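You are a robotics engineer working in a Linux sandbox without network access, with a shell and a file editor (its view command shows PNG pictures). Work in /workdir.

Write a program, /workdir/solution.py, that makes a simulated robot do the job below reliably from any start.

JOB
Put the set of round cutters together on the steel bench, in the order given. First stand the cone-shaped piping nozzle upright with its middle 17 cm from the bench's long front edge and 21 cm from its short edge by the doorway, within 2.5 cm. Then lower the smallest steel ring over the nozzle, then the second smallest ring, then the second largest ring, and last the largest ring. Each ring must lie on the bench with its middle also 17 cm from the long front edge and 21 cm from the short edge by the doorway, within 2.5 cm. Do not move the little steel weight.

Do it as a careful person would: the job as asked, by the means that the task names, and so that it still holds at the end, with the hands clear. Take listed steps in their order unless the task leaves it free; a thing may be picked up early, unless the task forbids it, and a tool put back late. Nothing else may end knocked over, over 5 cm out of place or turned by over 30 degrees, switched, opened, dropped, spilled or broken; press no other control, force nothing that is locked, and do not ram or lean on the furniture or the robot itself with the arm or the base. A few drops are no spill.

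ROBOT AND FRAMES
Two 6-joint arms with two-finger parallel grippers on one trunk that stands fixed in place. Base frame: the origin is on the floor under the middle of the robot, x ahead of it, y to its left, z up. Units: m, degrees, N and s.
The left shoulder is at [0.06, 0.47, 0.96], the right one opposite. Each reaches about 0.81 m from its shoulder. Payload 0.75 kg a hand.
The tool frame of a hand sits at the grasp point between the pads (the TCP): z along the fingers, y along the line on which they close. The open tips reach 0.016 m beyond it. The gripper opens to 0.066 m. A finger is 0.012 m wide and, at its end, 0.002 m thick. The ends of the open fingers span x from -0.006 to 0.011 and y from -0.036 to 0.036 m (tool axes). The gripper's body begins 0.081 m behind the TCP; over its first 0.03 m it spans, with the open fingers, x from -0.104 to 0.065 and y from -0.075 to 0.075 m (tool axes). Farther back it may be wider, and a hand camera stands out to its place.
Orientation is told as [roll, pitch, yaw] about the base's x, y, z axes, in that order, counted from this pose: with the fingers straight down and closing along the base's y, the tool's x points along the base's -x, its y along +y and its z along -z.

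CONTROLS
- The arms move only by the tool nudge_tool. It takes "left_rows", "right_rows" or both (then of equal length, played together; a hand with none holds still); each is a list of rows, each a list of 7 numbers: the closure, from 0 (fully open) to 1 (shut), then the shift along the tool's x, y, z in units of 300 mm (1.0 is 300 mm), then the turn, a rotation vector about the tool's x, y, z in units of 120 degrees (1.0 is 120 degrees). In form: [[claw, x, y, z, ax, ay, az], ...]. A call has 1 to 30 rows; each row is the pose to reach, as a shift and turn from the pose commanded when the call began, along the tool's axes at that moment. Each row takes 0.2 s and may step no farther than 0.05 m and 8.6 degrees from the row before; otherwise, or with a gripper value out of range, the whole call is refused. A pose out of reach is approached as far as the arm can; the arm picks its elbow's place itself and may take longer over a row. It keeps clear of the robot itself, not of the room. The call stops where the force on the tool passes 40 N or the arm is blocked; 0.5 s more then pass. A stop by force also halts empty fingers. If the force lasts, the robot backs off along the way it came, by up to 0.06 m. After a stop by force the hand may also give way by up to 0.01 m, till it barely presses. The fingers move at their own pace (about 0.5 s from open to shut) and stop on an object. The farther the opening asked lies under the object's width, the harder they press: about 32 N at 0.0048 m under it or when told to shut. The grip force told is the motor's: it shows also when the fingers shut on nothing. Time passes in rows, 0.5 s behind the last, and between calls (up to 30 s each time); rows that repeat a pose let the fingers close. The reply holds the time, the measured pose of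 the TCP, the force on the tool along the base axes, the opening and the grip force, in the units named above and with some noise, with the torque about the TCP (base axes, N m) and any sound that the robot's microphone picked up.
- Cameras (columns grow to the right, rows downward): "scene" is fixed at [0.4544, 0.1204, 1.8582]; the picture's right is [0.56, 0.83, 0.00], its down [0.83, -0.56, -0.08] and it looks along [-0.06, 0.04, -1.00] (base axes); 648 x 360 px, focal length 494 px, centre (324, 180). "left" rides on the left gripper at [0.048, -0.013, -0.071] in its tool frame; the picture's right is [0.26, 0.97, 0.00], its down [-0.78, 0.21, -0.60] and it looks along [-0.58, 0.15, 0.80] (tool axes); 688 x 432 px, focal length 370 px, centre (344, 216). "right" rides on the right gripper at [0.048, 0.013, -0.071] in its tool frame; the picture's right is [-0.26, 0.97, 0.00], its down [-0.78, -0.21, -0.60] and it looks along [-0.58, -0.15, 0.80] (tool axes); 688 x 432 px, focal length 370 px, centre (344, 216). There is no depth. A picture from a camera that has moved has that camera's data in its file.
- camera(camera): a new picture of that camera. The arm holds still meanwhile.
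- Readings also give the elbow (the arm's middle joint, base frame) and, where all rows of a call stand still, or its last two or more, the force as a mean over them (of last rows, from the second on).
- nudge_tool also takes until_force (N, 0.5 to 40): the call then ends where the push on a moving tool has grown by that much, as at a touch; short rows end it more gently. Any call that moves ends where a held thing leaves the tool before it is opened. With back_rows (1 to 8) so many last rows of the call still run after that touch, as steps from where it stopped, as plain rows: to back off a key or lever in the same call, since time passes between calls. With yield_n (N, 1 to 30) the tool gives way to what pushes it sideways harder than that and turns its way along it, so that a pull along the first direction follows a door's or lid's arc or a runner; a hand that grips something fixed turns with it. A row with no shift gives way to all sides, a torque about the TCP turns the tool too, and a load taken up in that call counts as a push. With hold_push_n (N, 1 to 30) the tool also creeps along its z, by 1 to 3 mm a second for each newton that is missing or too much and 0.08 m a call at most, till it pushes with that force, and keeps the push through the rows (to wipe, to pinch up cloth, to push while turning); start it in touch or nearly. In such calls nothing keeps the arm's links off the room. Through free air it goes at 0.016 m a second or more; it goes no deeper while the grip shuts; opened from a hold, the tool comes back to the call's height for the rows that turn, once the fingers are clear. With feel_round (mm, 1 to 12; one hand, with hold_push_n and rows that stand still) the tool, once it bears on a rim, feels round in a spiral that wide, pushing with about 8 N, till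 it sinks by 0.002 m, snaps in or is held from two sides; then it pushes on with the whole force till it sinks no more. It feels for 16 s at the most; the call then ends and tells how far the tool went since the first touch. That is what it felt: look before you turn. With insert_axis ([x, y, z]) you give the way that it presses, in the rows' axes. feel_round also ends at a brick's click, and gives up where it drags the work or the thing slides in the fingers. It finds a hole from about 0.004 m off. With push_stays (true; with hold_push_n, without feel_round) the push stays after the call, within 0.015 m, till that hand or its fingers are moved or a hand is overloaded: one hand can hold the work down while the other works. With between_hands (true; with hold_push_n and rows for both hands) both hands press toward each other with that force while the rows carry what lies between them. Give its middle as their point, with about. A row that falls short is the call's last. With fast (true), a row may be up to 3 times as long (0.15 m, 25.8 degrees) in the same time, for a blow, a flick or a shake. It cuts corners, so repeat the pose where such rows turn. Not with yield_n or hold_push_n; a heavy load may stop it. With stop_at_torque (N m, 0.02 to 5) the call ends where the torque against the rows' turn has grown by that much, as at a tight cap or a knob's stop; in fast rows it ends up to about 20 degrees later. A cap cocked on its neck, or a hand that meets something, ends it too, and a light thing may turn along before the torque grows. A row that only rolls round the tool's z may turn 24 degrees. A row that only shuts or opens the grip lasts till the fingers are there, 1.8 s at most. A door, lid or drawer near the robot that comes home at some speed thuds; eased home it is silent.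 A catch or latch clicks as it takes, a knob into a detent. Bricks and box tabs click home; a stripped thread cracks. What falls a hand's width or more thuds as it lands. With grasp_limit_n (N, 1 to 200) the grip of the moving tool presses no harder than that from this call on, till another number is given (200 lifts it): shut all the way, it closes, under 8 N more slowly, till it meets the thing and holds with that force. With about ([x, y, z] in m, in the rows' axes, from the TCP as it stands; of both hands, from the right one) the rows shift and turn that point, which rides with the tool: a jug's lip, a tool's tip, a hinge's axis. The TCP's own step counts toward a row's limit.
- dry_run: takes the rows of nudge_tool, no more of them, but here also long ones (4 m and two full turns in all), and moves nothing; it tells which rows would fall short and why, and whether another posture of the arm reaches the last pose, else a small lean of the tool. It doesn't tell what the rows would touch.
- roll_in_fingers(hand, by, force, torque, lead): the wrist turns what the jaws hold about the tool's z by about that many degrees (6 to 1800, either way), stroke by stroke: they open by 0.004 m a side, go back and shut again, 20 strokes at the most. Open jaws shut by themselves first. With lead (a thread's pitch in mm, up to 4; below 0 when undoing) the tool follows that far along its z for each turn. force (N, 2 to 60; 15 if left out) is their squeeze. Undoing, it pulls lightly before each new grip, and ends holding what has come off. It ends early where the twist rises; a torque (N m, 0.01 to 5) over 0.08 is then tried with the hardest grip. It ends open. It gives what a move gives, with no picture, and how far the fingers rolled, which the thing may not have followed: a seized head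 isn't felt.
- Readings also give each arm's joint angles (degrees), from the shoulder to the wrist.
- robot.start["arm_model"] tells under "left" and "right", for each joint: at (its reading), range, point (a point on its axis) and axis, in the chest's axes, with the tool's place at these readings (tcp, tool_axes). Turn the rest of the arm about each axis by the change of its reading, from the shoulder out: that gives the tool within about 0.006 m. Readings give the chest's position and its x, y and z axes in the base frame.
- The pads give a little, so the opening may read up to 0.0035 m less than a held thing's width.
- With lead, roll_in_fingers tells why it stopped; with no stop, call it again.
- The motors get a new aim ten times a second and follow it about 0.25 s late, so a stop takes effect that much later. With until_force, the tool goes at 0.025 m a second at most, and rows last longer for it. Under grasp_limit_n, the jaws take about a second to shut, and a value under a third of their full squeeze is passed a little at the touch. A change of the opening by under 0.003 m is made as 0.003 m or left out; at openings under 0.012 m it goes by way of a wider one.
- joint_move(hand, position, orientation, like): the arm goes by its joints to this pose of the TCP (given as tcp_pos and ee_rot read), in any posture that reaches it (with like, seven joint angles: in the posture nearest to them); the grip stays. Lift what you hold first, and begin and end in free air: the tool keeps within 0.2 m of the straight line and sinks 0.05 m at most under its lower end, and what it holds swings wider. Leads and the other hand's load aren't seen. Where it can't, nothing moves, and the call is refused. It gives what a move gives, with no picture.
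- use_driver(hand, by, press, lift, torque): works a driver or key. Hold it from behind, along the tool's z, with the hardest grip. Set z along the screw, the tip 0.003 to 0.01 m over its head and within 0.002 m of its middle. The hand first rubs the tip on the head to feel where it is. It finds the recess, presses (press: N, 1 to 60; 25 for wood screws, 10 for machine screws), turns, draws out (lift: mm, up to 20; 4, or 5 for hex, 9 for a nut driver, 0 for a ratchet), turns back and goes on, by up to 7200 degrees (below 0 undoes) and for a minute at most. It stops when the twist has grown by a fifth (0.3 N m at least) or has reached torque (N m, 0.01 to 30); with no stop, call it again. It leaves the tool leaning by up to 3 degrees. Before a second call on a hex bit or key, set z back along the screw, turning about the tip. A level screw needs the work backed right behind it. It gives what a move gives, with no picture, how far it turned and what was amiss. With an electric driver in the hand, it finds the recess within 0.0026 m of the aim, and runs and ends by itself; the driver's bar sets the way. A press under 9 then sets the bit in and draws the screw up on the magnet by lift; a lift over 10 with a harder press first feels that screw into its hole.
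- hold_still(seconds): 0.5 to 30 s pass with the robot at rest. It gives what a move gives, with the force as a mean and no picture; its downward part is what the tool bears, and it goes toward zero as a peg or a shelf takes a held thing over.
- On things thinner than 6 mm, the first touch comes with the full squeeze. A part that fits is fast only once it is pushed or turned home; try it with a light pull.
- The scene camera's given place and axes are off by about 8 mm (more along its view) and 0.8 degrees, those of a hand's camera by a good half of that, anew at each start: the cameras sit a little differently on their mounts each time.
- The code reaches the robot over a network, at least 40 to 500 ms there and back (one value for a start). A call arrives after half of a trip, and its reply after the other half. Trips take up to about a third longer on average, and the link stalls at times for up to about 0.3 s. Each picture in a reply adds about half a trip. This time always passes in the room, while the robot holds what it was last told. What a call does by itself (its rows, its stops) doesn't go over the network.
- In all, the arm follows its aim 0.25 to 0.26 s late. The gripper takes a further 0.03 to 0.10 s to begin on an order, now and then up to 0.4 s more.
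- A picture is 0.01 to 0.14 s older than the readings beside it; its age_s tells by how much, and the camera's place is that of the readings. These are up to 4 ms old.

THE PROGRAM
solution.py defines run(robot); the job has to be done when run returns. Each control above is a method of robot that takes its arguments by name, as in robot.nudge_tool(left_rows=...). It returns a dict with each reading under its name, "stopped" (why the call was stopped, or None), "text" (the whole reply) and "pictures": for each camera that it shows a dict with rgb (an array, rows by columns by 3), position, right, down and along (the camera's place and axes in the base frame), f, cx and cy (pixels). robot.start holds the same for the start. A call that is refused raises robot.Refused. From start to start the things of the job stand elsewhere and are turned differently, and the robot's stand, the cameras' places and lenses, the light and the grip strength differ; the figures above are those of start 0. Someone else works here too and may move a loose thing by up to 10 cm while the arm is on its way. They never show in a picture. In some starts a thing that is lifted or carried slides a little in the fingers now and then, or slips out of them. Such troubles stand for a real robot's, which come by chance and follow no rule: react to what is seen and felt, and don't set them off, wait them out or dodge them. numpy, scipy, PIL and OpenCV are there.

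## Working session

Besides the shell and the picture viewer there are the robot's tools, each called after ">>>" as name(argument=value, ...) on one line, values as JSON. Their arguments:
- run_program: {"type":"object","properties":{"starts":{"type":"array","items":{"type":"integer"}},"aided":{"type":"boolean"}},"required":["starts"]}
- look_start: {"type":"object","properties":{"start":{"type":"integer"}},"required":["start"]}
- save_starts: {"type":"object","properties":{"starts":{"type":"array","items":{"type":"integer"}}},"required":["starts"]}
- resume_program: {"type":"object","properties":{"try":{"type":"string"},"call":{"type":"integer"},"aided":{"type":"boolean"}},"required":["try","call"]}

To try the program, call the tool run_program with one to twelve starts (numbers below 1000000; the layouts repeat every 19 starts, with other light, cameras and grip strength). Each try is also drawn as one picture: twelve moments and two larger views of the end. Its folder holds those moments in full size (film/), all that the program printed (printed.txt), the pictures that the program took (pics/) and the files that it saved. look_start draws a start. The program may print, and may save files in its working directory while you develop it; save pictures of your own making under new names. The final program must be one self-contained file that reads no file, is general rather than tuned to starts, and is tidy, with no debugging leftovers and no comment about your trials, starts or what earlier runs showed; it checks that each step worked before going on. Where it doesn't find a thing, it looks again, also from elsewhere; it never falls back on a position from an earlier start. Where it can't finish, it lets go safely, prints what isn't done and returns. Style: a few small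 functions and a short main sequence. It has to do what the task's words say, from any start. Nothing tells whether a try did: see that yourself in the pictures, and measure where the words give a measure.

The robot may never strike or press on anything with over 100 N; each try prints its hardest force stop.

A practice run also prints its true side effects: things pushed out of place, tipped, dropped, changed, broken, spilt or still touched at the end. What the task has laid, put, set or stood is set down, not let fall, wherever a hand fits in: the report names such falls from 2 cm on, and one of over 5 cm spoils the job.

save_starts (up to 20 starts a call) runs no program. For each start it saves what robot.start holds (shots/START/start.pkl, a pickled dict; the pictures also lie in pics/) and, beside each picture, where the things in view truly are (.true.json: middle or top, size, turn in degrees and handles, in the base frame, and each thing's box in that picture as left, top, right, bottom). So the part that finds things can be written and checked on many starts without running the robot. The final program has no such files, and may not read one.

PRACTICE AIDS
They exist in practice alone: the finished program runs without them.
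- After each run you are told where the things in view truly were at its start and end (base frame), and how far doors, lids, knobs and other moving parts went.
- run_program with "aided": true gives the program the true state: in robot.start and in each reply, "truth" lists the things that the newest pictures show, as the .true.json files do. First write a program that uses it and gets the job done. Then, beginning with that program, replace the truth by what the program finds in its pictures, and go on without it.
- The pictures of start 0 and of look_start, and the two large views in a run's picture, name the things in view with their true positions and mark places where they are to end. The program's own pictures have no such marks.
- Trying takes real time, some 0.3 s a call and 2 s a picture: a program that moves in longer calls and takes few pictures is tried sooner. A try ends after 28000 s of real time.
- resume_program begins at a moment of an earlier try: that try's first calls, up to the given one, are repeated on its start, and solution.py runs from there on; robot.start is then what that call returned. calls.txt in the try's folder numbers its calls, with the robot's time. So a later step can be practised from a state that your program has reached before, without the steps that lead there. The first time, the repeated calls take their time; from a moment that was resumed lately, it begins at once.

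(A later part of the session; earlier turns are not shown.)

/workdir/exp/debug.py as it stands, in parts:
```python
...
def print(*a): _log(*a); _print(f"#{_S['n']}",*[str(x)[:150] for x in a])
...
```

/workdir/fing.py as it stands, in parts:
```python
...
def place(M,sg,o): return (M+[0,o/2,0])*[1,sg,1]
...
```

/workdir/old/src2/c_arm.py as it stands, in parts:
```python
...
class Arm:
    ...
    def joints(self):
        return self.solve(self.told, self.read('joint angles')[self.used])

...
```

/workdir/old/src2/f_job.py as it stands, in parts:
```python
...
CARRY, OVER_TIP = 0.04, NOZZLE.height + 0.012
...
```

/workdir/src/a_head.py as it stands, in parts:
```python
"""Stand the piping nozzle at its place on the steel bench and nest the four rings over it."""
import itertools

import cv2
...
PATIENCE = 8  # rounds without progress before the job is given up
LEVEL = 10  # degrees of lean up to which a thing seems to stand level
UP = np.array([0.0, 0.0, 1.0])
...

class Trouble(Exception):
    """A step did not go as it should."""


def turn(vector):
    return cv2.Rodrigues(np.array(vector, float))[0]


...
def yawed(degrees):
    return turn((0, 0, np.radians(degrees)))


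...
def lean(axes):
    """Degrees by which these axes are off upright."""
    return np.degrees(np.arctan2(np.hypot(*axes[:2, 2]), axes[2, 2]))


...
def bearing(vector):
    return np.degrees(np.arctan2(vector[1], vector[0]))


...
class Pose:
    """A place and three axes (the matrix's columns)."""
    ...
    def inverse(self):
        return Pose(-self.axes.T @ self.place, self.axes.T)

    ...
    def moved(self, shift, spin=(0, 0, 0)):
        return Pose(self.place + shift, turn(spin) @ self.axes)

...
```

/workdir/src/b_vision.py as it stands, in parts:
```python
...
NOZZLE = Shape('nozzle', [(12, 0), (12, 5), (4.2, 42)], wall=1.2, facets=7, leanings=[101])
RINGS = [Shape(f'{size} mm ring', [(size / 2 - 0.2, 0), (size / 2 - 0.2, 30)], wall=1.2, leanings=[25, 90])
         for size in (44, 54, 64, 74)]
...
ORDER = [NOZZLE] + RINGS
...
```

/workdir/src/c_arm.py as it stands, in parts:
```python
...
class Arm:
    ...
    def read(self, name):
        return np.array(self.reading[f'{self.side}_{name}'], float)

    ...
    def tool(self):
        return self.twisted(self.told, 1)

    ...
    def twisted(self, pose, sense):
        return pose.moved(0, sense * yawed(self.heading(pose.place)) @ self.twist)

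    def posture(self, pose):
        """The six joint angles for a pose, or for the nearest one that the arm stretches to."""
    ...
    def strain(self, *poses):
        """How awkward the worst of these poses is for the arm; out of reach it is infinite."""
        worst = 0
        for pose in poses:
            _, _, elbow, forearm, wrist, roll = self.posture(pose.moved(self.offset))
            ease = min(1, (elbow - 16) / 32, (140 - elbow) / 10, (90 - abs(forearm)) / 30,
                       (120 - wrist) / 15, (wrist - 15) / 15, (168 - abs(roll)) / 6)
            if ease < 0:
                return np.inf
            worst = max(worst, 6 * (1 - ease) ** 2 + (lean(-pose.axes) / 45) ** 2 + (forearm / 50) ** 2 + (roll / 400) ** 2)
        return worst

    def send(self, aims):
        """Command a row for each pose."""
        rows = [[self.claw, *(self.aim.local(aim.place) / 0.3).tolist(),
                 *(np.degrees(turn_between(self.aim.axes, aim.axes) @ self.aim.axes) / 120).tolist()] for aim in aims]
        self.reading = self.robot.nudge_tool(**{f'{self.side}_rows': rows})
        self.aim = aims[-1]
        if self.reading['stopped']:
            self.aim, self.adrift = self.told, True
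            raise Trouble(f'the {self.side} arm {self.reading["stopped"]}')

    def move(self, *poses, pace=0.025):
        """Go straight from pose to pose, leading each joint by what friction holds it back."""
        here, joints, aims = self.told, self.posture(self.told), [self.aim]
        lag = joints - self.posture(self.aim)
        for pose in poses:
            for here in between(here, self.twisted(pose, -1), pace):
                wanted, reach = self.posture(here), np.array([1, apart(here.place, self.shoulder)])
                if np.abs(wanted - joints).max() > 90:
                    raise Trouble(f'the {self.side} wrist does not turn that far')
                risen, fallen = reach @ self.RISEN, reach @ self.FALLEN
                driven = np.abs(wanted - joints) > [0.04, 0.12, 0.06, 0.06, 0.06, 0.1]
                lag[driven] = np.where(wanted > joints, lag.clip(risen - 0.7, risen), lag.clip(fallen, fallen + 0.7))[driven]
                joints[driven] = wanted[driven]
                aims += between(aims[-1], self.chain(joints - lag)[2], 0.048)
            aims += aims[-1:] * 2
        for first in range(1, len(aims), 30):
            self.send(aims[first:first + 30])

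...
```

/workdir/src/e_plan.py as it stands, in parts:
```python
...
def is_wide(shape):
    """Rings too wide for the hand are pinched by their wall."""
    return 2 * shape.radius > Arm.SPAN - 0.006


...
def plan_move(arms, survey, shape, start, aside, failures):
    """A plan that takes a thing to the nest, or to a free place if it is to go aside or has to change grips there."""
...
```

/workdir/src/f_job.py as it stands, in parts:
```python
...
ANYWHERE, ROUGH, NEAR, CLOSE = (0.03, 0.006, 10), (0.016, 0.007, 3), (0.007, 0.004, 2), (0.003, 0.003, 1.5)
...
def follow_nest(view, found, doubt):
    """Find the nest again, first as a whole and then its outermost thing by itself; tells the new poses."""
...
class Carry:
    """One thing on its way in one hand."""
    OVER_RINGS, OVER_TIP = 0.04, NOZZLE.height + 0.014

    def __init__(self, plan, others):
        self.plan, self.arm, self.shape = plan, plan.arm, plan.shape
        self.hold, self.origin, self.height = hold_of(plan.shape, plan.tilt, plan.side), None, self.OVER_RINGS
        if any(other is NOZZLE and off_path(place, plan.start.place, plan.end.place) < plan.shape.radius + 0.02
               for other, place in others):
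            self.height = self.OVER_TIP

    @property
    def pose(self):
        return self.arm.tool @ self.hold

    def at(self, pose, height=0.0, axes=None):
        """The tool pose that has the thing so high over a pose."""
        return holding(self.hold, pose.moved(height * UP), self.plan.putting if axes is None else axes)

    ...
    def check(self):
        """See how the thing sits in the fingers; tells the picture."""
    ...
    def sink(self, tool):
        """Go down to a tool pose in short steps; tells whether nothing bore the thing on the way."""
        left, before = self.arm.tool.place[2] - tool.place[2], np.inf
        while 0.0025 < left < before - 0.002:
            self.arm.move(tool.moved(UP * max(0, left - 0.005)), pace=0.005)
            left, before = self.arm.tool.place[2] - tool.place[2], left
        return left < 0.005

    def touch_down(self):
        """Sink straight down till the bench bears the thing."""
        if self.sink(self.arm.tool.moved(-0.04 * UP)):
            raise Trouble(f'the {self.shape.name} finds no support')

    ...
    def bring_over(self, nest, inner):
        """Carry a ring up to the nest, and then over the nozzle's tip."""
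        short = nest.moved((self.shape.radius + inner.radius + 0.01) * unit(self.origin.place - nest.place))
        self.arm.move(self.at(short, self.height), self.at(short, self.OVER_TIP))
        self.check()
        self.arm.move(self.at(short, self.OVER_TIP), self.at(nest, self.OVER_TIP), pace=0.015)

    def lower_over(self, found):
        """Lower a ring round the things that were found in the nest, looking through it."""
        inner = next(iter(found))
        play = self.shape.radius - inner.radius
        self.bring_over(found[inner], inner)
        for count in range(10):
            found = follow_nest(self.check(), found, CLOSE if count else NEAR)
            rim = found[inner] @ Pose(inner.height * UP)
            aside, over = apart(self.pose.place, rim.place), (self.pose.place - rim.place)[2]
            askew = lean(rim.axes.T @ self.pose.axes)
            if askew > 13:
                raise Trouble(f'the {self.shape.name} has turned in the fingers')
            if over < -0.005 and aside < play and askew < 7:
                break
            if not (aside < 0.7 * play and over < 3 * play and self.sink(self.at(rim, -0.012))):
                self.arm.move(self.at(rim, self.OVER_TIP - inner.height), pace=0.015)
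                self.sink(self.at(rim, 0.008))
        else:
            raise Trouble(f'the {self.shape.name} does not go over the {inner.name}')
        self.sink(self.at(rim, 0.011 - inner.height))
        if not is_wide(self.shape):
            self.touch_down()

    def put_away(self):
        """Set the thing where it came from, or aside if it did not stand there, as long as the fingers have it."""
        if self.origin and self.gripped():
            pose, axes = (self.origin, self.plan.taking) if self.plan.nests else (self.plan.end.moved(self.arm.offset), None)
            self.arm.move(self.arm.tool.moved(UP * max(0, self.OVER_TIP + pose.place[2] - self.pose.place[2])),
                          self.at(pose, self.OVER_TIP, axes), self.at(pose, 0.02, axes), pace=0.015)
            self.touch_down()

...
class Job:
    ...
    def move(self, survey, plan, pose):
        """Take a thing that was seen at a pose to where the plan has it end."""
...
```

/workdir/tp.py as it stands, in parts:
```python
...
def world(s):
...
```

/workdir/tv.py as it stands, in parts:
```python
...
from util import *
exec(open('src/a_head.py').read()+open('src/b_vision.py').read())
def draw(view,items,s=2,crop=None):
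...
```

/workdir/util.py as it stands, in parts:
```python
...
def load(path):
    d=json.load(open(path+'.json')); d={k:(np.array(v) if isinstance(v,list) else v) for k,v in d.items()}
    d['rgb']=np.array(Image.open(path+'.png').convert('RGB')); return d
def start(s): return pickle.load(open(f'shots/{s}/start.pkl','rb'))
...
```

```bash
cd /workdir && cat tq.py && cat vw.py && python - <<'EOF'
import pickle,glob,numpy as np
np.set_printoptions(precision=1,suppress=True,linewidth=200)
R=[]
for f in sorted(glob.glob('runs/01[5-8]*/joints.pkl')):
    for j in pickle.load(open(f,'rb')):
        R.append((j['q'][2],np.linalg.norm(j['F']),j['reach'],f.split('/')[1],j['side']))
e=np.array([r[0] for r in R]);F=np.array([r[1] for r in R])
for lo in range(10,90,4):
    m=(e>=lo)&(e<lo+4)
    if m.any():
        k=np.where(m)[0][F[m].argmax()]
        print(lo,m.sum(),'max %.0f p90 %.0f'%(F[m].max(),np.percentile(F[m],90)),R[k][3:], 'Fsin %.1f'%(F[k]*np.sin(np.radians(e[k]/2))))
EOF
```

```text
# replay see-through sequences: nest picture, then pictures with the held ring
from vw import *
np.set_printoptions(precision=1,suppress=True,linewidth=200)
L=log(sys.argv[1]); I=Pose(np.zeros(3)); found=None; ims=[]
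for i,d in enumerate(L):
    f=d['fits'][0]; v=view_of(d)
    if f['by']=='read_nest' and f['shape']!='nozzle' and L[i-1]['fits'][0]['by']!='read_nest':
        placed=ORDER[:ORDER.index(SH[f['shape']])+1]; pose=Pose(*f["guess"]); pose.place[2]=.9; found={}; o=f'{i} NEST'
        for shape in placed[::-1]:
            r=find(v,shape if shape is NOZZLE else Nest([(shape,I)]),pose,((.004,.0005,.1) if found else (.016,.003,1.))+(20 if shape is NOZZLE else .01,))
            o+=f' | {shape.name[:2]} {r.support:.2f} {r.share:.1f} {(r.pose.place-pose.place)*1000} l{lean(r.pose.axes):.0f}'; pose=r.pose; found[shape]=pose; v.screens.append((shape,pose))
        print(o); inner,nest=next(iter(found.items())); G=Nest([(s,nest.inverse()@p) for s,p in found.items()]); first=True
    if f['by']=='check' and found and f['shape']!='nozzle' and not isinstance(d['fits'][-1]['shape'],str):
        S=SH[f['shape']]; h=find(v,S,Pose(*f['guess']),(.003,.003,3,.01)); v.screens.append((S,h.pose))
        r=find(v,G,nest,((.007,.004,1) if first else (.003,.003,1))+(.01,)); g=nest.gap_to(r.pose); nest=r.pose; first=False
        ft=h.pose.place-nest.carry(UP*inner.height)
        print(f'  {i} held {h.support:.2f} l{lean(h.pose.axes):.1f} nest {r.support:.2f} {r.share:.2f} d',g[:3]*1000,f'l{lean(nest.axes):.1f} foot',ft*1000,'tool z %.0f'%((d['tool'][0][2]-.9)*1000))
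        if str(i) in sys.argv[2:]:
            im=v.rgb.copy(); sc=v.screens
            for sh,p,c,scr in((G,nest,(0,255,0),sc),(S,h.pose,(255,255,0),[])):
                v.screens=scr; _,px,_,_,vis=v.trace(sh,p)
                for q in px[vis]: cv2.circle(im,tuple(int(x) for x in q+.5),1,c,-1)
            cv2.putText(im,str(i),(5,20),0,.7,(255,255,0),2); ims.append(im)
if ims:
    while len(ims)%2: ims.append(ims[0]*0)
    save('pics/a.png',np.vstack([np.hstack(ims[i:i+2]) for i in range(0,len(ims),2)]))
import sys,glob,pickle
from util import *
exec(''.join(open(f).read() for f in sorted(glob.glob('src/[a-f]_*.py'))))
SH={s.name:s for s in ORDER+[WEIGHT,BOWL]}
def shp(x): return SH[x] if isinstance(x,str) else Nest([(SH[n],Pose(*p)) for n,p in x])
def view_of(d):
    pl,ax=d['camera']; v=View(dict(position=pl,right=ax[:,0],down=ax[:,1],along=ax[:,2],f=d['f'],cx=d['centre'][0]+.5,cy=d['centre'][1]+.5,rgb=cv2.imdecode(d['rgb'],1)))
    for f in Fingers(d['opening']).bodies(): v.block(Pose(*d['tool']).carry(f),4)
    return v
def overlay(d,v=None,fits=None):
    v=v or view_of(d); im=v.rgb.copy()
    for k,f in enumerate(fits or d['fits']):
        v.screens=[(SH[n],Pose(*p)) for n,p in f['screens']]
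        pts,px,n,w,vis=v.trace(shp(f['shape']),Pose(*f['pose']))
        for p,q in zip(px,vis): cv2.circle(im,tuple(int(x) for x in p+.5),1,[(0,255,0),(0,255,255),(255,255,0),(255,0,255),(255,255,255)][k%5] if q else (255,0,0),-1)
    return im
def log(run): return pickle.load(open(glob.glob(f'runs/*{run}/data.pkl')[-1],'rb'))
if __name__=='__main__':
    L=log(sys.argv[1]); ims=[]
    for a in sys.argv[2:]:
        d=L[int(a.rstrip('r'))]; im=view_of(d).rgb.copy() if a.endswith('r') else overlay(d); cv2.putText(im,a,(5,20),0,.7,(255,255,0),2); ims.append(im)
    while len(ims)%2: ims.append(ims[0]*0)
    save('pics/a.png',np.vstack([np.hstack(ims[i:i+2]) for i in range(0,len(ims),2)]))
10 13 max 38 p90 36 ('018_start5', 'right') Fsin 4.6
14 12 max 39 p90 32 ('018_start5', 'right') Fsin 5.9
18 4 max 36 p90 36 ('018_start14', 'right') Fsin 6.4
22 15 max 37 p90 36 ('018_start14', 'right') Fsin 7.8
26 24 max 38 p90 37 ('018_start5', 'right') Fsin 9.5
30 37 max 36 p90 34 ('018_start5', 'right') Fsin 10.3
34 51 max 36 p90 33 ('018_start6', 'right') Fsin 10.7
38 56 max 32 p90 30 ('016_start0', 'left') Fsin 11.2
42 109 max 32 p90 28 ('018_start5', 'right') Fsin 11.7
46 176 max 30 p90 25 ('015_start9', 'right') Fsin 12.5
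50 161 max 32 p90 25 ('015_start4', 'right') Fsin 13.8
54 158 max 30 p90 24 ('015_start4', 'left') Fsin 14.3
58 143 max 29 p90 25 ('015_start11', 'left') Fsin 14.6
62 181 max 26 p90 23 ('015_start4', 'right') Fsin 14.1
66 141 max 27 p90 22 ('015_start9', 'right') Fsin 15.2
70 145 max 25 p90 21 ('015_start1', 'left') Fsin 14.3
74 122 max 25 p90 20 ('015_start11', 'left') Fsin 15.2
78 41 max 21 p90 19 ('016_start0', 'left') Fsin 13.6
82 59 max 21 p90 19 ('017_start0', 'left') Fsin 13.9
86 26 max 19 p90 18 ('015_start9', 'right') Fsin 13.0
```

```bash
cd /workdir && python vw.py 018_start2 35 36 39 40; grep -l truth runs/01[4-8]*/pics/*.json 2>/dev/null | head -3; python - <<'EOF'
import pickle,glob
for f in sorted(glob.glob('/workdir/runs/01[4-8]*/data.pkl')):
    d=pickle.load(open(f,'rb')); print(f,len(d),sum(x['truth'] is not None for x in d))
d=pickle.load(open('/workdir/runs/016_start0/data.pkl','rb'))
print(d[-3]['truth'])
EOF
```

```text
/workdir/runs/014_start0/data.pkl 30 0
/workdir/runs/015_start1/data.pkl 58 58
/workdir/runs/015_start11/data.pkl 59 59
/workdir/runs/015_start4/data.pkl 12 12
/workdir/runs/015_start9/data.pkl 54 54
/workdir/runs/016_start0/data.pkl 59 0
/workdir/runs/016_start11/data.pkl 95 0
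/workdir/runs/017_start0/data.pkl 31 0
/workdir/runs/017_start10/data.pkl 47 0
/workdir/runs/017_start2/data.pkl 20 0
/workdir/runs/017_start9/data.pkl 35 0
/workdir/runs/018_start14/data.pkl 41 0
/workdir/runs/018_start2/data.pkl 52 0
/workdir/runs/018_start5/data.pkl 67 0
/workdir/runs/018_start6/data.pkl 32 0
None
```

View /workdir/pics/a.png

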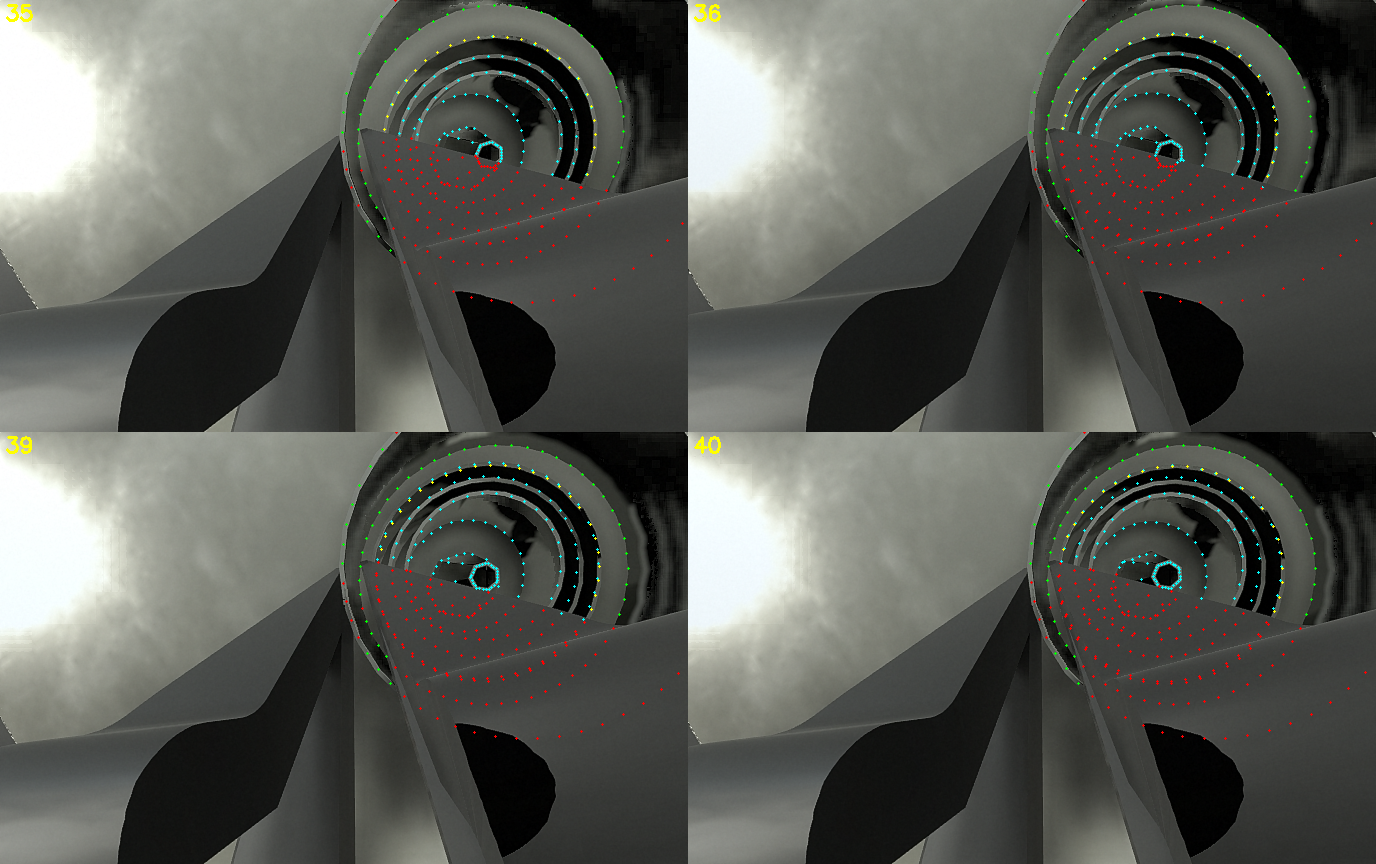

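```bash
cd /workdir && python - <<'EOF'
import pickle
d=pickle.load(open('/workdir/runs/015_start11/data.pkl','rb'))
for o in d[-3]['truth']: print(o)
EOF
cat vz.py
```

```text
{'name': 'star piping nozzle', 'centre': [0.562, 0.092, 0.921], 'size': [0.024, 0.024, 0.042], 'yaw': 89.0, 'tilt': 0, 'foot_top_z': [0.9, 0.942]}
{'name': 'pastry ring', 'centre': [0.568, 0.088, 0.915], 'size': [0.044, 0.042, 0.03], 'yaw': -114.0, 'tilt': 0, 'foot_top_z': [0.9, 0.93]}
{'name': 'pastry ring', 'centre': [0.568, 0.086, 0.915], 'size': [0.054, 0.051, 0.03], 'yaw': -115.0, 'tilt': 0, 'foot_top_z': [0.9, 0.93]}
{'name': 'pastry ring', 'centre': [0.516, 0.035, 0.966], 'size': [0.064, 0.061, 0.03], 'yaw': -51.0, 'tilt': 1, 'foot_top_z': [0.95, 0.982]}
{'name': 'pastry ring', 'centre': [0.399, 0.0, 0.915], 'size': [0.074, 0.07, 0.03], 'yaw': 142.0, 'tilt': 0, 'foot_top_z': [0.9, 0.93]}
{'name': 'bench scraper', 'centre': [0.62, -0.011, 0.911], 'size': [0.112, 0.128, 0.022], 'yaw': -55.0, 'tilt': 0, 'foot_top_z': [0.9, 0.922]}
{'name': 'mixing bowl', 'centre': [0.806, 0.099, 0.938], 'size': [0.17, 0.166, 0.076], 'yaw': -135.0, 'tilt': 0, 'foot_top_z': [0.9, 0.976]}
{'name': 'dome bonbon mould', 'centre': [0.771, -0.148, 0.912], 'size': [0.275, 0.135, 0.024], 'yaw': -135.0, 'tilt': 0, 'foot_top_z': [0.9, 0.924]}
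{'name': 'test weight', 'centre': [0.686, 0.304, 0.913], 'size': [0.02, 0.02, 0.027], 'yaw': -45.0, 'tilt': 0, 'foot_top_z': [0.9, 0.927]}
# zoomed crops of fits: RUN:idx[:fit] ...
from vw import *
ims=[]; C={}
for a in sys.argv[1:]:
    p=a.split(':'); L=C.setdefault(p[0],None) or log(p[0]); C[p[0]]=L; d=L[int(p[1])]; f=d['fits'][int(p[2]) if len(p)>2 else 0]; v=view_of(d)
    v.screens=[(SH[n],Pose(*q)) for n,q in f['screens']]
    pts,px,n,w,vis=v.trace(shp(f['shape']),Pose(*f['pose'])); c=(px.min(0)+px.max(0))/2; h=max(60,(px.max(0)-px.min(0)).max()*.65); s=170/h
    M=np.array([[s,0,170-s*c[0]],[0,s,170-s*c[1]]]); im=cv2.warpAffine(v.rgb,M,(340,340),flags=cv2.INTER_CUBIC); im=(255*(im/255.)**.7).astype(np.uint8); raw=im.copy()
    for q,k in zip(px,vis): cv2.circle(im,tuple(int(x+.5) for x in M@np.r_[q,1]),1,(0,255,0) if k else (255,0,0),-1)
    cv2.putText(raw,a[-12:],(5,20),0,.6,(255,255,0),2); ims.append(np.hstack([raw,im]))
while len(ims)%2: ims.append(ims[0]*0)
save('pics/a.png',np.vstack([np.hstack(ims[i:i+2]) for i in range(0,len(ims),2)]))
```

```bash
cd /workdir && cat tp.py; export OMP_NUM_THREADS=1 OPENBLAS_NUM_THREADS=1; python - <<'EOF'
import pickle,numpy as np
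np.set_printoptions(precision=0,suppress=True,linewidth=200)
for r in ('018_start5','018_start14','018_start6','018_start2'):
    J=pickle.load(open(f'/workdir/runs/{r}/joints.pkl','rb')); last=None
    for j in J:
        if j['by'] in('bring_over','set_down') and last!=j['by']: print(r,j['side'],j['by'],j['q'],'reach %.2f'%j['reach'])
        last=j['by']
EOF
```

```text
import sys,time,glob,types
from util import *
exec(''.join(open(f).read() for f in sorted(glob.glob('src/[a-e]_*.py'))))
class Rb: pass
def world(s):
    rb=Rb(); rb.start=start(s); arms=[Arm(rb,h) for h in('left','right')]
    T,c,ex,ey=layout(s); P=lambda k:np.r_[T[k]['centre'][:2],.9]
    pl={NOZZLE:P('star piping nozzle'),**{r:P('r'+r.name[:2]) for r in RINGS}}
    ex_=[(BOWL,c+ex*(np.array(P('r64')-c)@ex+.16)+ey*.39)]+([(WEIGHT,P('test weight'))] if 'test weight' in T else [])
    S=Survey.__new__(Survey); S.goal=S.nest=c+.17*ex+.21*ey
    def upd():
        S.things=list(pl.items())+ex_
        free=[p for p in (c+ex*x+ey*y for x in np.arange(.055,.4,.03) for y in np.arange(.055,.45,.03)) if .09<apart(p,S.goal)<.18 and all(apart(p,q)>sh.radius+.05 for sh,q in S.things)]
        S.free=free[::len(free)//10+1]
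    return arms,S,pl,upd
def desc(S,p):
    p.hold=hold_of(p.shape,p.tilt,p.side)
    def d(pose,axes,things):
        tool=holding(p.hold,pose,axes); q=p.arm.posture(tool.moved(.05*UP)); pts=np.vstack([o.skin(Pose(x)) for o,x in things]+[UP])
        return 'r%+.0f e%.0f c%.0f'%(q[5],q[2],1000*clearance(tool,hand_parts(gape(p.shape)),pts))
    ax=p.hold.inverse().axes; tl=np.degrees(np.arctan2(ax[0,2],-ax[2,2]))
    return '| %s %s%+.0f%s %.1f [%s][%s]%s '%(p.shape.name[:2],p.arm.side[0],tl,'' if not is_wide(p.shape) else '+-'[int(p.side=={'left':-1,'right':1}[p.arm.side])],p.strain,d(p.start,p.taking,S.others(p.shape,p.start.place)),d(p.end,p.putting,S.others(p.shape,p.start.place,not p.nests)),'' if p.nests else ' STAGE%.0f'%lean(p.end.axes))+''.join('W%.0f '%(1000*(off_path(x,p.start.place,p.end.place)-p.shape.radius-.01)) for o,x in S.things if o is WEIGHT and off_path(x,p.start.place,p.end.place)<.08)
def one(s):
    arms,S,pl,upd=world(s); out=f'{s:2d} '; t=time.time()
    for shp in ORDER:
        for k in range(2):
            upd(); p=plan_move(arms,S,shp,Pose(pl[shp]),False,[]); out+=desc(S,p)
            pl[shp]=S.nest if p.nests else p.end.place
            if p.nests: break
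    return out+'%.0fs'%(time.time()-t)
if __name__=='__main__':
    from multiprocessing import Pool
    with Pool(2) as p:
        for o in p.imap(one,[int(a) for a in sys.argv[1:]] or range(19)): print(o,flush=True)
018_start5 left set_down [-53.  52.  48.  49.  48. -66.] reach 0.66
018_start5 right set_down [ 32.  51.  45.  17.  48. -25.] reach 0.66
018_start5 right set_down [   5.   42.   67.   60.   76. -102.] reach 0.53
018_start5 right bring_over [ 27.  49.  43.  24.  61. 141.] reach 0.63
018_start5 right bring_over [ 37.  48.  43.   8.  63. 166.] reach 0.62
018_start5 right bring_over [ 38.  50.  39.   8.  63. 167.] reach 0.63
018_start5 right bring_over [ 39.  51.  39.   8.  62. 167.] reach 0.63
018_start5 right bring_over [ 36.  53.  36.  18.  60. 152.] reach 0.65
018_start5 right bring_over [ 27.  38.  62.  24.  45. 146.] reach 0.60
018_start5 right bring_over [ 28.  39.  61.  32.  56. 127.] reach 0.58
018_start5 right bring_over [ 37.  33.  71.  15.  40. 160.] reach 0.58
018_start14 left set_down [-35.  72.  10. -49.  76.  67.] reach 0.67
018_start14 right set_down [ 55.  69.   9. -33.  83.  52.] reach 0.65
018_start14 right bring_over [  49.   54.   33.  -27.   71. -138.] reach 0.63
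018_start14 left bring_over [ -48.   40.   60.  -12.   41. -162.] reach 0.62
018_start14 right bring_over [ 48.  34.  66.  -0.  53. 167.] reach 0.56
018_start14 right bring_over [ 53.  32.  70.  -1.  45. 172.] reach 0.56
018_start6 left set_down [-39.  55.  41. -43.  56.  68.] reach 0.66
018_start6 right bring_over [  46.   47.   46.  -17.   65. -139.] reach 0.60
018_start6 right bring_over [  51.   42.   53.   -8.   63. -157.] reach 0.58
018_start6 right bring_over [ 44.  31.  70.  13.  52. 159.] reach 0.55
018_start6 right bring_over [ 50.  31.  70.   8.  51. 167.] reach 0.55
018_start2 left set_down [-55.  52.  41.  10.  48. -20.] reach 0.67
018_start2 right set_down [44. 40. 57.  4. 62. -7.] reach 0.57
018_start2 right bring_over [  53.   50.   40.  -32.   77. -102.] reach 0.58
018_start2 right bring_over [  54.   35.   62.   -8.   63. -153.] reach 0.54
018_start2 right bring_over [ 45.  23.  79.  11.  59. 152.] reach 0.48
018_start2 right bring_over [ 46.  17.  91.  19.  44. 146.] reach 0.47
018_start2 right bring_over [  55.   26.   74.   -7.   60. -151.] reach 0.50
```

```bash
cd /workdir && head -75 runs/018_start14/log.txt | cut -c1-200
```

```text
   joint_move left None [6.0, -32.3, 0.0, 114.3, -0.1, 98.8, 0.2]
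   joint_move right None [6.4, -32.4, 0.0, 114.4, -0.1, 99.0, 0.3]
SURVEY goal [511.  -19.8] nest off [0. 0.] {'54': [438, -10], '64': [420, -104], '74': [330, -62], '44': [662, -118]} [[694, 108], [752, -38]] t 38 call 3
PLAN nozzle l +55/0 s12.0
    [694. 108. 900.] [511.  -19.8] offset [0. 0. 0.] twist [0. 0. 0.]
 #4 l inspect z85 err [ 0.1  1.5 -5.5] 0.6 F [-17   0   0] o66.1
   pic0 nozzle sup 0.73 share 1.00 d [-4.3 -9.2 -2.1] [ 2.1  2.1 21.2] lean 3 inspect
   pic0 weight sup 0.35 share 1.00 d [ 1.  -1.3 -1.2] [-0.1 -0.2 -0. ] lean 0 is_weight
   pic0 nozzle sup 0.74 share 1.00 d [ 0.1 -0.1 -0.1] [ 0.5  0.7 -0. ] lean 4 is_weight
 #7 l take z57 err [-1.2 -0.1 -0.6] 0.3 F [-25   0  -1] o42.2
 #8 l take z48 err [ 0.1  0.2 -0.8] 0.4 F [-25  -2  -1] o42.2
   pic1 nozzle sup 0.69 share 1.00 d [ 2.1  2.2 -3.7] [ 0.3  1.1 -1. ] lean 1 take
 #10 l take z28 err [-1.3  1.5 -1.3] 0.4 F [-30  -2  -1] o42.2
 #11 l take z28 err [-0.   0.1  0.2] 0.2 F [-24  -1   1] o42.2
 #13 l take z68 err [-0.7 -0.3  1.6] 0.2 F [ 1  0 -9] o15.6
 #14 l set_down z71 err [-1.1  0.8  0.7] 0.3 F [-24  -6  -2] o15.6
   pic2 nozzle sup 0.84 share 0.88 d [-0.3  3.  -0.9] [-1.3  0.5  1.5] lean 0 check
 #16 l set_down z48 err [-1.8  0.9 -8.8] 0.6 F [6 3 5] o15.6
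 #17 l set_down z48 err [-1.9 -0.6 -4. ] 1.0 F [-8 -2  1] o15.6
 #18 l set_down z48 err [1.6 0.2 2.7] 0.8 F [14  4 -4] o15.6
 #19 l set_down z48 err [-0.5 -0.3  0.7] 0.2 F [34  7 -2] o15.6
 #20 l sink z44 err [-0.1  0.1  5.1] 0.2 F [-3 -1 -4] o15.6
 #22 l let_go z73 err [0.3 0.5 1.5] 0.3 F [34  7  0] o41.8
 #24 l park z190 err [-3.6 -0.6  0.9] 0.5 F [10 -2  4] o65.7
SURVEY goal [511.  -19.8] nest off [ 7.  -8.2] {'54': [438, -10], '64': [420, -104], '74': [330, -62], '44': [662, -118]} [[750, -38]] t 221 call 25
SURVEY goal [511.  -19.8] nest off [0. 0.] {'64': [420, -104], '54': [438, -10], '74': [330, -62], '44': [662, -118]} [[518, -28], [750, -38]] t 241 call 26
PLAN nozzle r +35/0 s3.8
    [518. -28. 900.] [511.  -19.8] offset [ -0.9 -11.5   2.8] twist [0. 0. 0.]
 #27 r inspect z88 err [ 1.2 -0.2 -4.1] 0.5 F [-15  -2  -1] o66.1
   pic3 nozzle sup 0.82 share 1.00 d [9.  9.8 2.4] [-5.8 -2.5  0.7] lean 6 inspect
   pic3 weight sup 0.44 share 1.00 d [ 0.5 -0.7 -0. ] [-0.8  0.1 -0. ] lean 1 is_weight
   pic3 nozzle sup 0.82 share 1.00 d [-0.1 -0.   0.1] [-0.1 -0.2 -0.1] lean 6 is_weight
 #30 r take z71 err [-1.3  0.3 -1.3] 0.1 F [-21  -3  -2] o42.2
 #31 r take z58 err [ 0.2  0.7 -1.5] 0.1 F [-25  -3  -2] o42.2
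   pic4 nozzle sup 0.80 share 1.00 d [-1.2 -3.4 -1.3] [ 0.3 -1.  -1.7] lean 1 take
 #33 r take z33 err [ 1.6  0.5 -0.3] 0.4 F [-27  -4  -2] o42.2
 #35 r take z73 err [-1.6  0.3  0.8] 0.1 F [-3 -1 -9] o16.7
 #36 r set_down z74 err [-0.9  0.2 -3.6] 0.2 F [16  3  3] o16.7
   pic5 nozzle sup 0.80 share 0.91 d [-2.   0.9 -2.2] [-0.4 -1.9  0.5] lean 3 check
 #38 r set_down z52 err [-2.2  1.1  1.1] 0.3 F [-5  0 -6] o16.7
 #39 r set_down z52 err [-0.5 -0.6  4.1] 0.2 F [-27  -5  -4] o16.7
 #40 r set_down z52 err [-0.3  0.3  2.8] 0.2 F [-8 -3 -5] o16.7
 #41 r sink z50 err [-0.1  0.2 -0.3] 0.4 F [18  4 -2] o16.7
 #42 r sink z44 err [-0.6  0.8 -0.2] 0.3 F [-5 -1  4] o16.7
 #43 r sink z39 err [-0.1  0.8 -3.3] 0.2 F [6 2 6] o16.7
 #44 r sink z31 err [ 0.1 -0.4  3.1] 0.5 F [35  6  4] o16.3
 #46 r let_go z76 err [-0.2 -0.1  0.3] 0.2 F [34  5  3] o42.6
 #48 r park z190 err [-2.3 -0.6  2.5] 1.0 F [9 1 6] o66.1
SURVEY goal [511.  -19.8] nest off [3.  3.8] {'54': [438, -10], '64': [420, -104], '74': [330, -62], '44': [662, -118]} [[752, -38]] t 384 call 49
PLAN 44 mm  r +50/0 s6.7 ASIDE
    [ 662. -118.  900.] [386.  86.] offset [4.6 6.2 4.2] twist [ 5.8 -2.5  0. ]
 #50 r inspect z89 err [-3.7  0.8 -7.9] 0.6 F [-18  -3   0] o66.1
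   pic6 44 mm ring sup 0.90 share 1.00 d [-2.4  6.   4.2] [ 0.4 -4.2 -0. ] lean 4 inspect
 #53 r take z60 err [-0.8  0.  -0.4] 0.3 F [-21  -3   1] o61.9
 #54 r take z50 err [ 0.3 -0.2 -1.4] 0.2 F [-22  -4   1] o61.9
   pic7 44 mm ring sup 0.02 share 0.92 d [ 0.3  0.1 -0.1] [ 0.1 -0.1 -0. ] lean 0 take
 #57 r let_go z81 err [-0.5 -0.9  4.2] 0.5 F [23  4 -2] o61.9
Trouble: the 44 mm ring is no longer where it was
 #59 r park z190 err [-1.4  2.   3.3] 0.7 F [9 4 5] o66.1
SURVEY goal [511.  -19.8] nest off [3.  3.8] {'54': [438, -10], '64': [420, -104], '74': [330, -62], '44': [598, -174]} [[752, -38]] t 491 call 60
PLAN 44 mm  r -30/0 s9.1
    [ 598. -174.  900.] [514. -16.] offset [-3.4 12.1  2.1] twist [7.8 1.1 0. ]
 #62 r inspect z110 err [-0.8 -0.7 -6.8] 0.7 F [-17  -2  -3] o66.1
   pic8 44 mm ring sup 0.86 share 1.00 d [ 6.2 -8.1  3.7] [-0.1  1.4 -0. ] lean 1 inspect
 #64 r read_nest z114 err [1.  2.2 5.2] 0.4 F [4 1 7] o66.1
   pic9 nozzle sup 0.67 share 1.00 d [-2.2 -3.2 -3.3] [-0.   0.4 -9.4] lean 0 read_nest
 #67 r take z71 err [-2.6  0.9  0.6] 0.3 F [-21  -1  -3] o61.9
 #68 r take z58 err [ 1.8  0.  -2. ] 0.1 F [-23  -3  -4] o61.9
   pic10 44 mm ring sup 0.87 share 1.00 d [ 0.3  0.6 -0.5] [-0.   0.2  0. ] lean 0 take
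 #70 r take z32 err [-1.2  0.4 -1.7] 0.4 F [-23  -2  -1] o61.9
 #72 r take z70 err [-1.2 -0.9 -1.3] 0.2 F [ 0  0 -8] o41.0
 #73 r bring_over z84 err [-0.7  0.4  1.6] 0.6 F [-28  -5  -7] o41.0
   pic11 44 mm ring sup 0.64 share 0.83 d [ 1.1 -0.9 -0.4] [-0.5  0.1  0. ] lean 1 check
 #75 r bring_over z84 err [-0.4 -0.4 -1.2] 0.4 F [-32  -6  -7] o41.0
   pic12 44 mm ring sup 0.82 share 0.83 d [-0.2 -0.3  0. ] [ 0.1 -0.1  0. ] lean 1 check
```

```bash
cd /workdir && export OMP_NUM_THREADS=1 OPENBLAS_NUM_THREADS=1; python tp.py 2>&1 | cut -c1-330
```

```text
 0 | no l+10 0.2 [r+11 e58 c24][r+5 e58 c15] | 44 l-30 2.3 [r-155 e40 c13][r-126 e78 c18] | 54 l-10 0.9 [r-130 e55 c15][r-142 e58 c24] | 64 l-25+ 1.6 [r+147 e39 c14][r+152 e74 c31] | 74 l-20+ 0.8 [r-162 e64 c32][r-152 e75 c32] 8s
 1 | no l+5 0.1 [r+12 e64 c25][r-6 e50 c21] | 44 l-20 1.5 [r+154 e52 c23][r+94 e52 c14] | 54 l-15 0.5 [r-134 e85 c23][r-128 e61 c23] | 64 l-20+ 0.8 [r+124 e47 c17][r+143 e65 c32] | 74 l-15+ 0.5 [r-142 e67 c32][r-119 e67 c32] 10s
 2 | no l+40 2.5 [r+7 e43 c23][r-22 e39 c14] | 44 r-35 3.2 [r-164 e38 c15][r-98 e47 c14] | 54 r-20 0.8 [r-148 e65 c18][r-161 e56 c23] | 64 r-20+ 0.9 [r+124 e91 c20][r+152 e59 c32] | 74 r-20+ 0.8 [r-150 e85 c32][r-157 e51 c32] 8s
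 3 | no l+0 0.0 [r+10 e64 c25][r-14 e62 c19] | 44 l-15 0.6 [r-141 e57 c20][r-105 e71 c23] | 54 l-10 0.2 [r+51 e62 c16][r+70 e59 c24] | 64 l-20+ 0.8 [r+145 e52 c18][r+155 e82 c32] | 74 l-10+ 0.4 [r-145 e65 c33][r-109 e77 c33] 10s
 4 | no l+45 4.0 [r-1 e43 c23][r+45 e40 c12] | 44 r-35 2.7 [r-152 e41 c22][r-98 e47 c20] | 54 r-20 0.8 [r-150 e71 c18][r-161 e56 c23] | 64 r-20+ 1.1 [r-84 e68 c21][r-146 e47 c32] | 74 r-20+ 0.8 [r-152 e91 c32][r-157 e51 c32] 9s
 5 | no l+50 4.8 [r+0 e32 c23][r-39 e64 c23] STAGE0 | no r+40 2.4 [r-6 e39 c14][r-23 e46 c15] | 44 r+50 8.5 [r+15 e24 c10][r-39 e60 c23] STAGE0 | 44 r-40 4.2 [r+154 e51 c14][r+141 e45 c10] | 54 r-30 6.4 [r+119 e49 c8][r+162 e31 c16] | 64 r-40- 3.8 [r+141 e76 c20][r+153 e46 c22] | 74 r-35+ 2.0 [r+146 e95 c30][r+149 e46 c30] 14s
 6 | no l+45 5.0 [r+0 e37 c23][r+53 e39 c11] | 44 r-30 2.4 [r-152 e60 c17][r-146 e38 c13] | 54 r-30 8.0 [r-115 e51 c5][r-159 e42 c14] | 64 r-30+ 1.8 [r+113 e84 c20][r+162 e47 c30] | 74 r-30+ 1.5 [r+158 e89 c30][r+163 e47 c30] 9s
 7 | no l+10 0.2 [r+4 e46 c23][r-12 e59 c24] W20 | 44 l-25 1.1 [r+154 e57 c23][r+135 e76 c20] | 54 l-10 0.4 [r-137 e71 c17][r-137 e59 c24] | 64 l-25+ 1.5 [r+139 e40 c15][r+145 e74 c31] | 74 l-15+ 0.6 [r-158 e61 c32][r-137 e71 c32] 10s
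 8 | no l+5 0.1 [r+6 e76 c25][r-6 e50 c19] | 44 l-20 0.9 [r-160 e54 c23][r-136 e69 c21] | 54 l-15 0.6 [r-93 e85 c23][r-118 e58 c23] | 64 l-15+ 0.5 [r+136 e52 c24][r+146 e59 c32] | 74 l-15+ 0.5 [r+106 e58 c32][r+126 e49 c32] 11s
 9 | no r+15 0.3 [r+4 e44 c23][r+7 e88 c24] | 44 r-25 1.0 [r-159 e53 c22][r-154 e99 c20] | 54 r-10 0.1 [r+18 e62 c24][r+5 e63 c24] | 64 r-10+ 0.1 [r+6 e85 c33][r+1 e62 c33] | 74 r-10+ 0.1 [r+22 e90 c33][r+1 e62 c33] 10s
10 | no l+20 1.0 [r+43 e56 c23][r+51 e45 c13] | 44 l-40 3.1 [r-154 e44 c14][r-108 e67 c14] | 54 l-30 4.7 [r-101 e36 c13][r-131 e63 c22] | 64 l-35- 3.9 [r+161 e40 c14][r+155 e77 c30] | 74 l-30+ 1.4 [r-157 e56 c30][r-148 e72 c30] 7s
11 | no l+30 0.9 [r+8 e84 c23][r+4 e50 c23] | 44 l-35 2.4 [r-158 e41 c22][r-121 e44 c20] | 54 l-30 1.4 [r-152 e79 c22][r-147 e49 c19] | 64 l-40+ 2.7 [r-115 e53 c15][r-159 e68 c22] | 74 l-30+ 1.3 [r-160 e68 c30][r-151 e55 c30] 8s
12 | no l+10 0.1 [r-8 e55 c24][r-17 e57 c17] | 44 l-30 1.8 [r-149 e47 c22][r-89 e57 c17] | 54 l-10 0.5 [r+121 e68 c20][r+152 e59 c24] | 64 l-25+ 1.8 [r+157 e40 c13][r+152 e74 c31] | 74 l-20+ 0.8 [r-162 e63 c32][r-152 e75 c32] 9s
13 | no r+10 0.1 [r+9 e57 c24][r-0 e90 c24] | 44 r-10 0.3 [r+70 e59 c17][r+36 e74 c24] | 54 r-10 0.1 [r+5 e73 c24][r-9 e71 c24] | 64 r-10+ 0.1 [r-1 e92 c33][r-4 e69 c33] | 74 r-10+ 0.1 [r+3 e94 c33][r-14 e67 c33] 13s
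14 | no l+55 10.5 [r+23 e32 c14][r+74 e41 c7] | 44 r+50 5.7 [r+52 e32 c16][r+67 e86 c15] STAGE0 | 44 r-30 5.5 [r-161 e71 c22][r-136 e32 c10] | 54 r-35 2.7 [r+162 e68 c13][r+131 e40 c22] | 64 r-30+ 1.8 [r+115 e82 c16][r+163 e46 c30] | 74 r-30+ 1.5 [r+162 e93 c30][r+163 e47 c30] 19s
15 | no l+0 0.0 [r+9 e94 c25][r-17 e64 c24] | 44 l-15 0.6 [r+129 e57 c23][r+93 e69 c16] | 54 l-10 0.4 [r-121 e59 c20][r-81 e65 c24] | 64 l-35+ 2.3 [r-112 e55 c16][r-159 e103 c30] | 74 l-25+ 1.0 [r-155 e58 c31][r-150 e94 c31] 9s
16 | no l+20 0.4 [r+5 e75 c23][r-2 e50 c17] | 44 l-30 1.4 [r-154 e49 c22][r-138 e62 c16] | 54 l-25 1.1 [r-159 e96 c23][r-130 e52 c19] | 64 l-25+ 1.1 [r+138 e48 c16][r+148 e52 c31] | 74 l-20+ 0.9 [r-154 e76 c32][r-161 e56 c32] 9s
17 | no l+15 0.3 [r+5 e73 c24][r-7 e45 c20] | 44 l-35 1.8 [r-162 e63 c15][r-154 e75 c15] | 54 l-20 0.9 [r-159 e82 c23][r-150 e54 c14] | 64 l-20+ 1.1 [r+146 e42 c16][r+156 e51 c32] | 74 l-20+ 0.8 [r+145 e56 c32][r+156 e50 c32] 9s
18 | no l+20 0.4 [r+6 e60 c23][r-2 e50 c23] | 44 l-30 1.6 [r-155 e41 c22][r-151 e65 c22] | 54 l-20 0.9 [r-153 e80 c23][r-157 e52 c23] | 64 l-25+ 2.0 [r+148 e35 c15][r+148 e52 c31] | 74 l-20+ 0.9 [r-158 e65 c32][r-161 e56 c32] 7s
```

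```bash
cd /workdir && python - <<'EOF'
p='src/a_head.py'; s=open(p).read()
s=s.replace('''import itertools
''','''import contextlib
import itertools
''').replace('''class Trouble(Exception):
    """A step did not go as it should."""
''','''class Trouble(Exception):
    """A step did not go as it should."""


class Stopped(Trouble):
    """The robot ended a move by itself."""
''').replace('LEVEL = 10 ','LEVEL = 12 ')
open(p,'w').write(s)

p='src/c_arm.py'; s=open(p).read()
s=s.replace('''            raise Trouble(f'the {self.side} arm {self.reading["stopped"]}')''','''            raise Stopped(f'the {self.side} arm {self.reading["stopped"]}')''')
s=s.replace('''                risen, fallen = reach @ self.RISEN, reach @ self.FALLEN
''','''                band = np.array([reach @ self.RISEN, reach @ self.FALLEN])
                risen, fallen = band - self.adrift * band.mean(0)
''')
s=s.replace('''self.posture(pose.moved(self.offset))
''','''self.posture(self.twisted(pose.moved(self.offset), -1))
''')
open(p,'w').write(s)

p='src/f_job.py'; s=open(p).read()
a=s.index('    def lower_over(self, found):'); b=s.index('    def put_away(')
s=s[:a]+'''    def dipped(self, rim, side, out, height, degrees):
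        """The tool pose that has the ring's foot dip to one side, where it is so far outward and so high over a rim."""
        edge = Pose(rim.place + self.shape.radius * side)
        return edge.moved(out * side + height * UP, np.radians(degrees) * np.cross(UP, side)) @ edge.inverse() @ self.at(rim)

    def hook_over(self, rim):
        """Dip one side of the ring past the rim of another, draw it up to that ring's wall, and lay it level round it."""
        arm = self.arm
        sides = [yawed(bearing(self.plan.putting[:, 0]) + yaw)[:, 0] for yaw in range(-90, 91, 45)]
        side = min(sides, key=lambda side: arm.strain(self.dipped(rim.moved(-arm.offset), side, 0, 0, self.DIP)))
        arm.move(self.dipped(rim, side, 0.003, 0.014, self.DIP), pace=0.02)
        self.sink(self.dipped(rim, side, 0.003, -0.002, self.DIP))
        arm.move(self.dipped(rim, side, -0.003, -0.007, self.DIP), self.dipped(rim, side, -0.004, -0.01, 0), pace=0.008)

    def lower_over(self, found):
        """Lower a ring round the things that were found in the nest, looking through it."""
        inner = next(iter(found))
        self.bring_over(found[inner], inner)
        for count in range(6):
            found = follow_nest(self.check(), found, NEAR)
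            rim = found[inner] @ Pose(inner.height * UP)
            foot = rim.inverse() @ self.pose
            if lean(foot.axes) > 13:
                raise Trouble(f'the {self.shape.name} has turned in the fingers')
            if foot.place[2] < -0.007 and np.hypot(*foot.place[:2]) < self.shape.radius - inner.radius and lean(foot.axes) < 7:
                break
            with contextlib.suppress(Stopped):
                if foot.place[2] < 0.008:
                    self.arm.move(self.arm.tool.moved(0.02 * UP), pace=0.015)
                if inner is not NOZZLE:
                    self.hook_over(rim)
                self.sink(self.at(rim, -0.015))
        else:
            raise Trouble(f'the {self.shape.name} does not go over the {inner.name}')
        self.sink(self.at(rim, 0.011 - inner.height))
        if not is_wide(self.shape):
            self.touch_down()

'''+s[b:]
s=s.replace('''    OVER_RINGS, OVER_TIP = 0.04, NOZZLE.height + 0.014
''','''    OVER_RINGS, OVER_TIP, DIP = 0.04, NOZZLE.height + 0.014, 16
''')
open(p,'w').write(s)
EOF
python - <<'EOF'
import pickle
st=pickle.load(open('/workdir/shots/0/start.pkl','rb')); print(st['arm_model']['right']['range'])
EOF
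cat > tp2.py <<'EOF'
from tp import *
exec(open('src/f_job.py').read())
def one(s):
    arms,S,pl,upd=world(s); out=f'{s:2d} '
    for shp in ORDER:
        for k in range(2):
            upd(); p=plan_move(arms,S,shp,Pose(pl[shp]),False,[])
            pl[shp]=S.nest if p.nests else p.end.place
            if p.nests: break
        if shp in RINGS[1:]:
            c=Carry(p,[]); rim=Pose(S.nest+.03*UP); out+=f'| {shp.name[:2]} '
            for yaw in range(-90,91,45):
                side=yawed(bearing(p.putting[:,0])+yaw)[:,0]; t=c.dipped(rim,side,0,0,16); q=p.arm.posture(t); out+='%.1f(e%.0f r%.0f) '%(p.arm.strain(t),q[2],q[5])
    return out
if __name__=='__main__':
    from multiprocessing import Pool
    with Pool(2) as p:
        for o in p.imap(one,[int(a) for a in sys.argv[1:]] or range(19)): print(o,flush=True)
EOF
export OMP_NUM_THREADS=1 OPENBLAS_NUM_THREADS=1; python tp2.py 0 2 4 5 6 9 10 14 16
```

```text
[[-175.0, 175.0], [-104.0, 70.0], [0.0, 0.0], [2.0, 178.0], [-175.0, 175.0], [-105.0, 126.0], [-175.0, 175.0]]
 0 | 54 0.4(e72 r-151) 0.2(e55 r-151) 0.9(e37 r-147) 1.9(e31 r-144) 0.5(e45 r-138) | 64 0.9(e70 r144) 0.4(e56 r154) 0.2(e53 r160) 1.1(e65 r164) 4.7(e81 r167) | 74 4.2(e84 r-167) 0.8(e68 r-164) 0.2(e55 r-159) 0.3(e54 r-154) 0.7(e67 r-145) 
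 2 | 54 inf(e64 r-172) 6.1(e44 r-168) 3.1(e26 r-165) 2.1(e31 r-162) 0.7(e51 r-154) | 64 0.7(e49 r148) 2.3(e30 r155) 1.8(e31 r158) 0.3(e51 r161) 0.7(e70 r163) | 74 4.3(e60 r-167) 1.1(e36 r-164) inf(e5 r-162) 5.5(e18 r-160) 0.7(e45 r-152) 
 4 | 54 inf(e64 r-172) 6.2(e44 r-168) 3.1(e26 r-165) 2.1(e31 r-162) 0.7(e51 r-154) | 64 0.5(e61 r-154) 0.8(e38 r-154) inf(e0 r-152) inf(e0 r-153) 1.6(e35 r-144) | 74 4.3(e60 r-167) 1.1(e36 r-164) inf(e6 r-162) 5.4(e19 r-160) 0.7(e45 r-152) 
 5 | 54 4.9(e22 r160) inf(e0 r167) inf(e0 r166) inf(e0 r165) inf(e42 r169) | 64 1.8(e40 r149) inf(e0 r163) inf(e0 r163) 2.9(e28 r162) 1.1(e54 r162) | 74 2.6(e33 r149) inf(e0 r160) inf(e0 r159) 1.6(e34 r157) 0.9(e58 r156) 
 6 | 54 6.3(e52 r-168) 3.9(e24 r-165) inf(e0 r-165) inf(e0 r-165) 2.0(e35 r-155) | 64 1.4(e39 r158) inf(e0 r168) inf(e0 r167) inf(e29 r168) inf(e55 r173) | 74 1.4(e40 r158) inf(e0 r169) inf(e0 r168) inf(e30 r169) inf(e56 r173) 
 9 | 54 0.2(e63 r15) 0.1(e76 r15) 0.0(e83 r6) 0.1(e79 r-4) 0.3(e66 r-6) | 64 0.3(e61 r11) 0.1(e76 r11) 0.0(e82 r2) 0.1(e78 r-9) 0.3(e65 r-9) | 74 0.3(e61 r10) 0.1(e76 r10) 0.0(e82 r1) 0.1(e78 r-9) 0.3(e65 r-10) 
10 | 54 0.7(e76 r-135) 0.4(e60 r-142) 0.4(e43 r-142) 1.0(e39 r-140) 1.1(e52 r-131) | 64 1.3(e72 r145) 0.6(e59 r157) 0.8(e56 r164) inf(e68 r169) inf(e83 r174) | 74 0.7(e81 r-162) 0.4(e65 r-160) 0.3(e50 r-157) 0.5(e49 r-153) 1.1(e64 r-142) 
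14 | 54 6.8(e17 r138) inf(e0 r145) inf(e0 r144) 1.3(e36 r139) 0.9(e58 r129) | 64 1.4(e39 r158) inf(e0 r168) inf(e0 r167) inf(e29 r168) inf(e55 r173) | 74 1.4(e40 r158) inf(e0 r169) inf(e0 r168) inf(e30 r169) inf(e56 r173) 
16 | 54 0.6(e69 r-133) 0.3(e51 r-139) 2.7(e27 r-140) inf(e14 r-141) 1.9(e35 r-133) | 64 1.0(e43 r145) 5.4(e19 r154) 6.1(e16 r155) 0.5(e42 r156) 0.6(e64 r157) | 74 inf(e65 r-172) 6.0(e44 r-168) 4.4(e21 r-165) 3.6(e24 r-163) 0.7(e48 r-155) 
```

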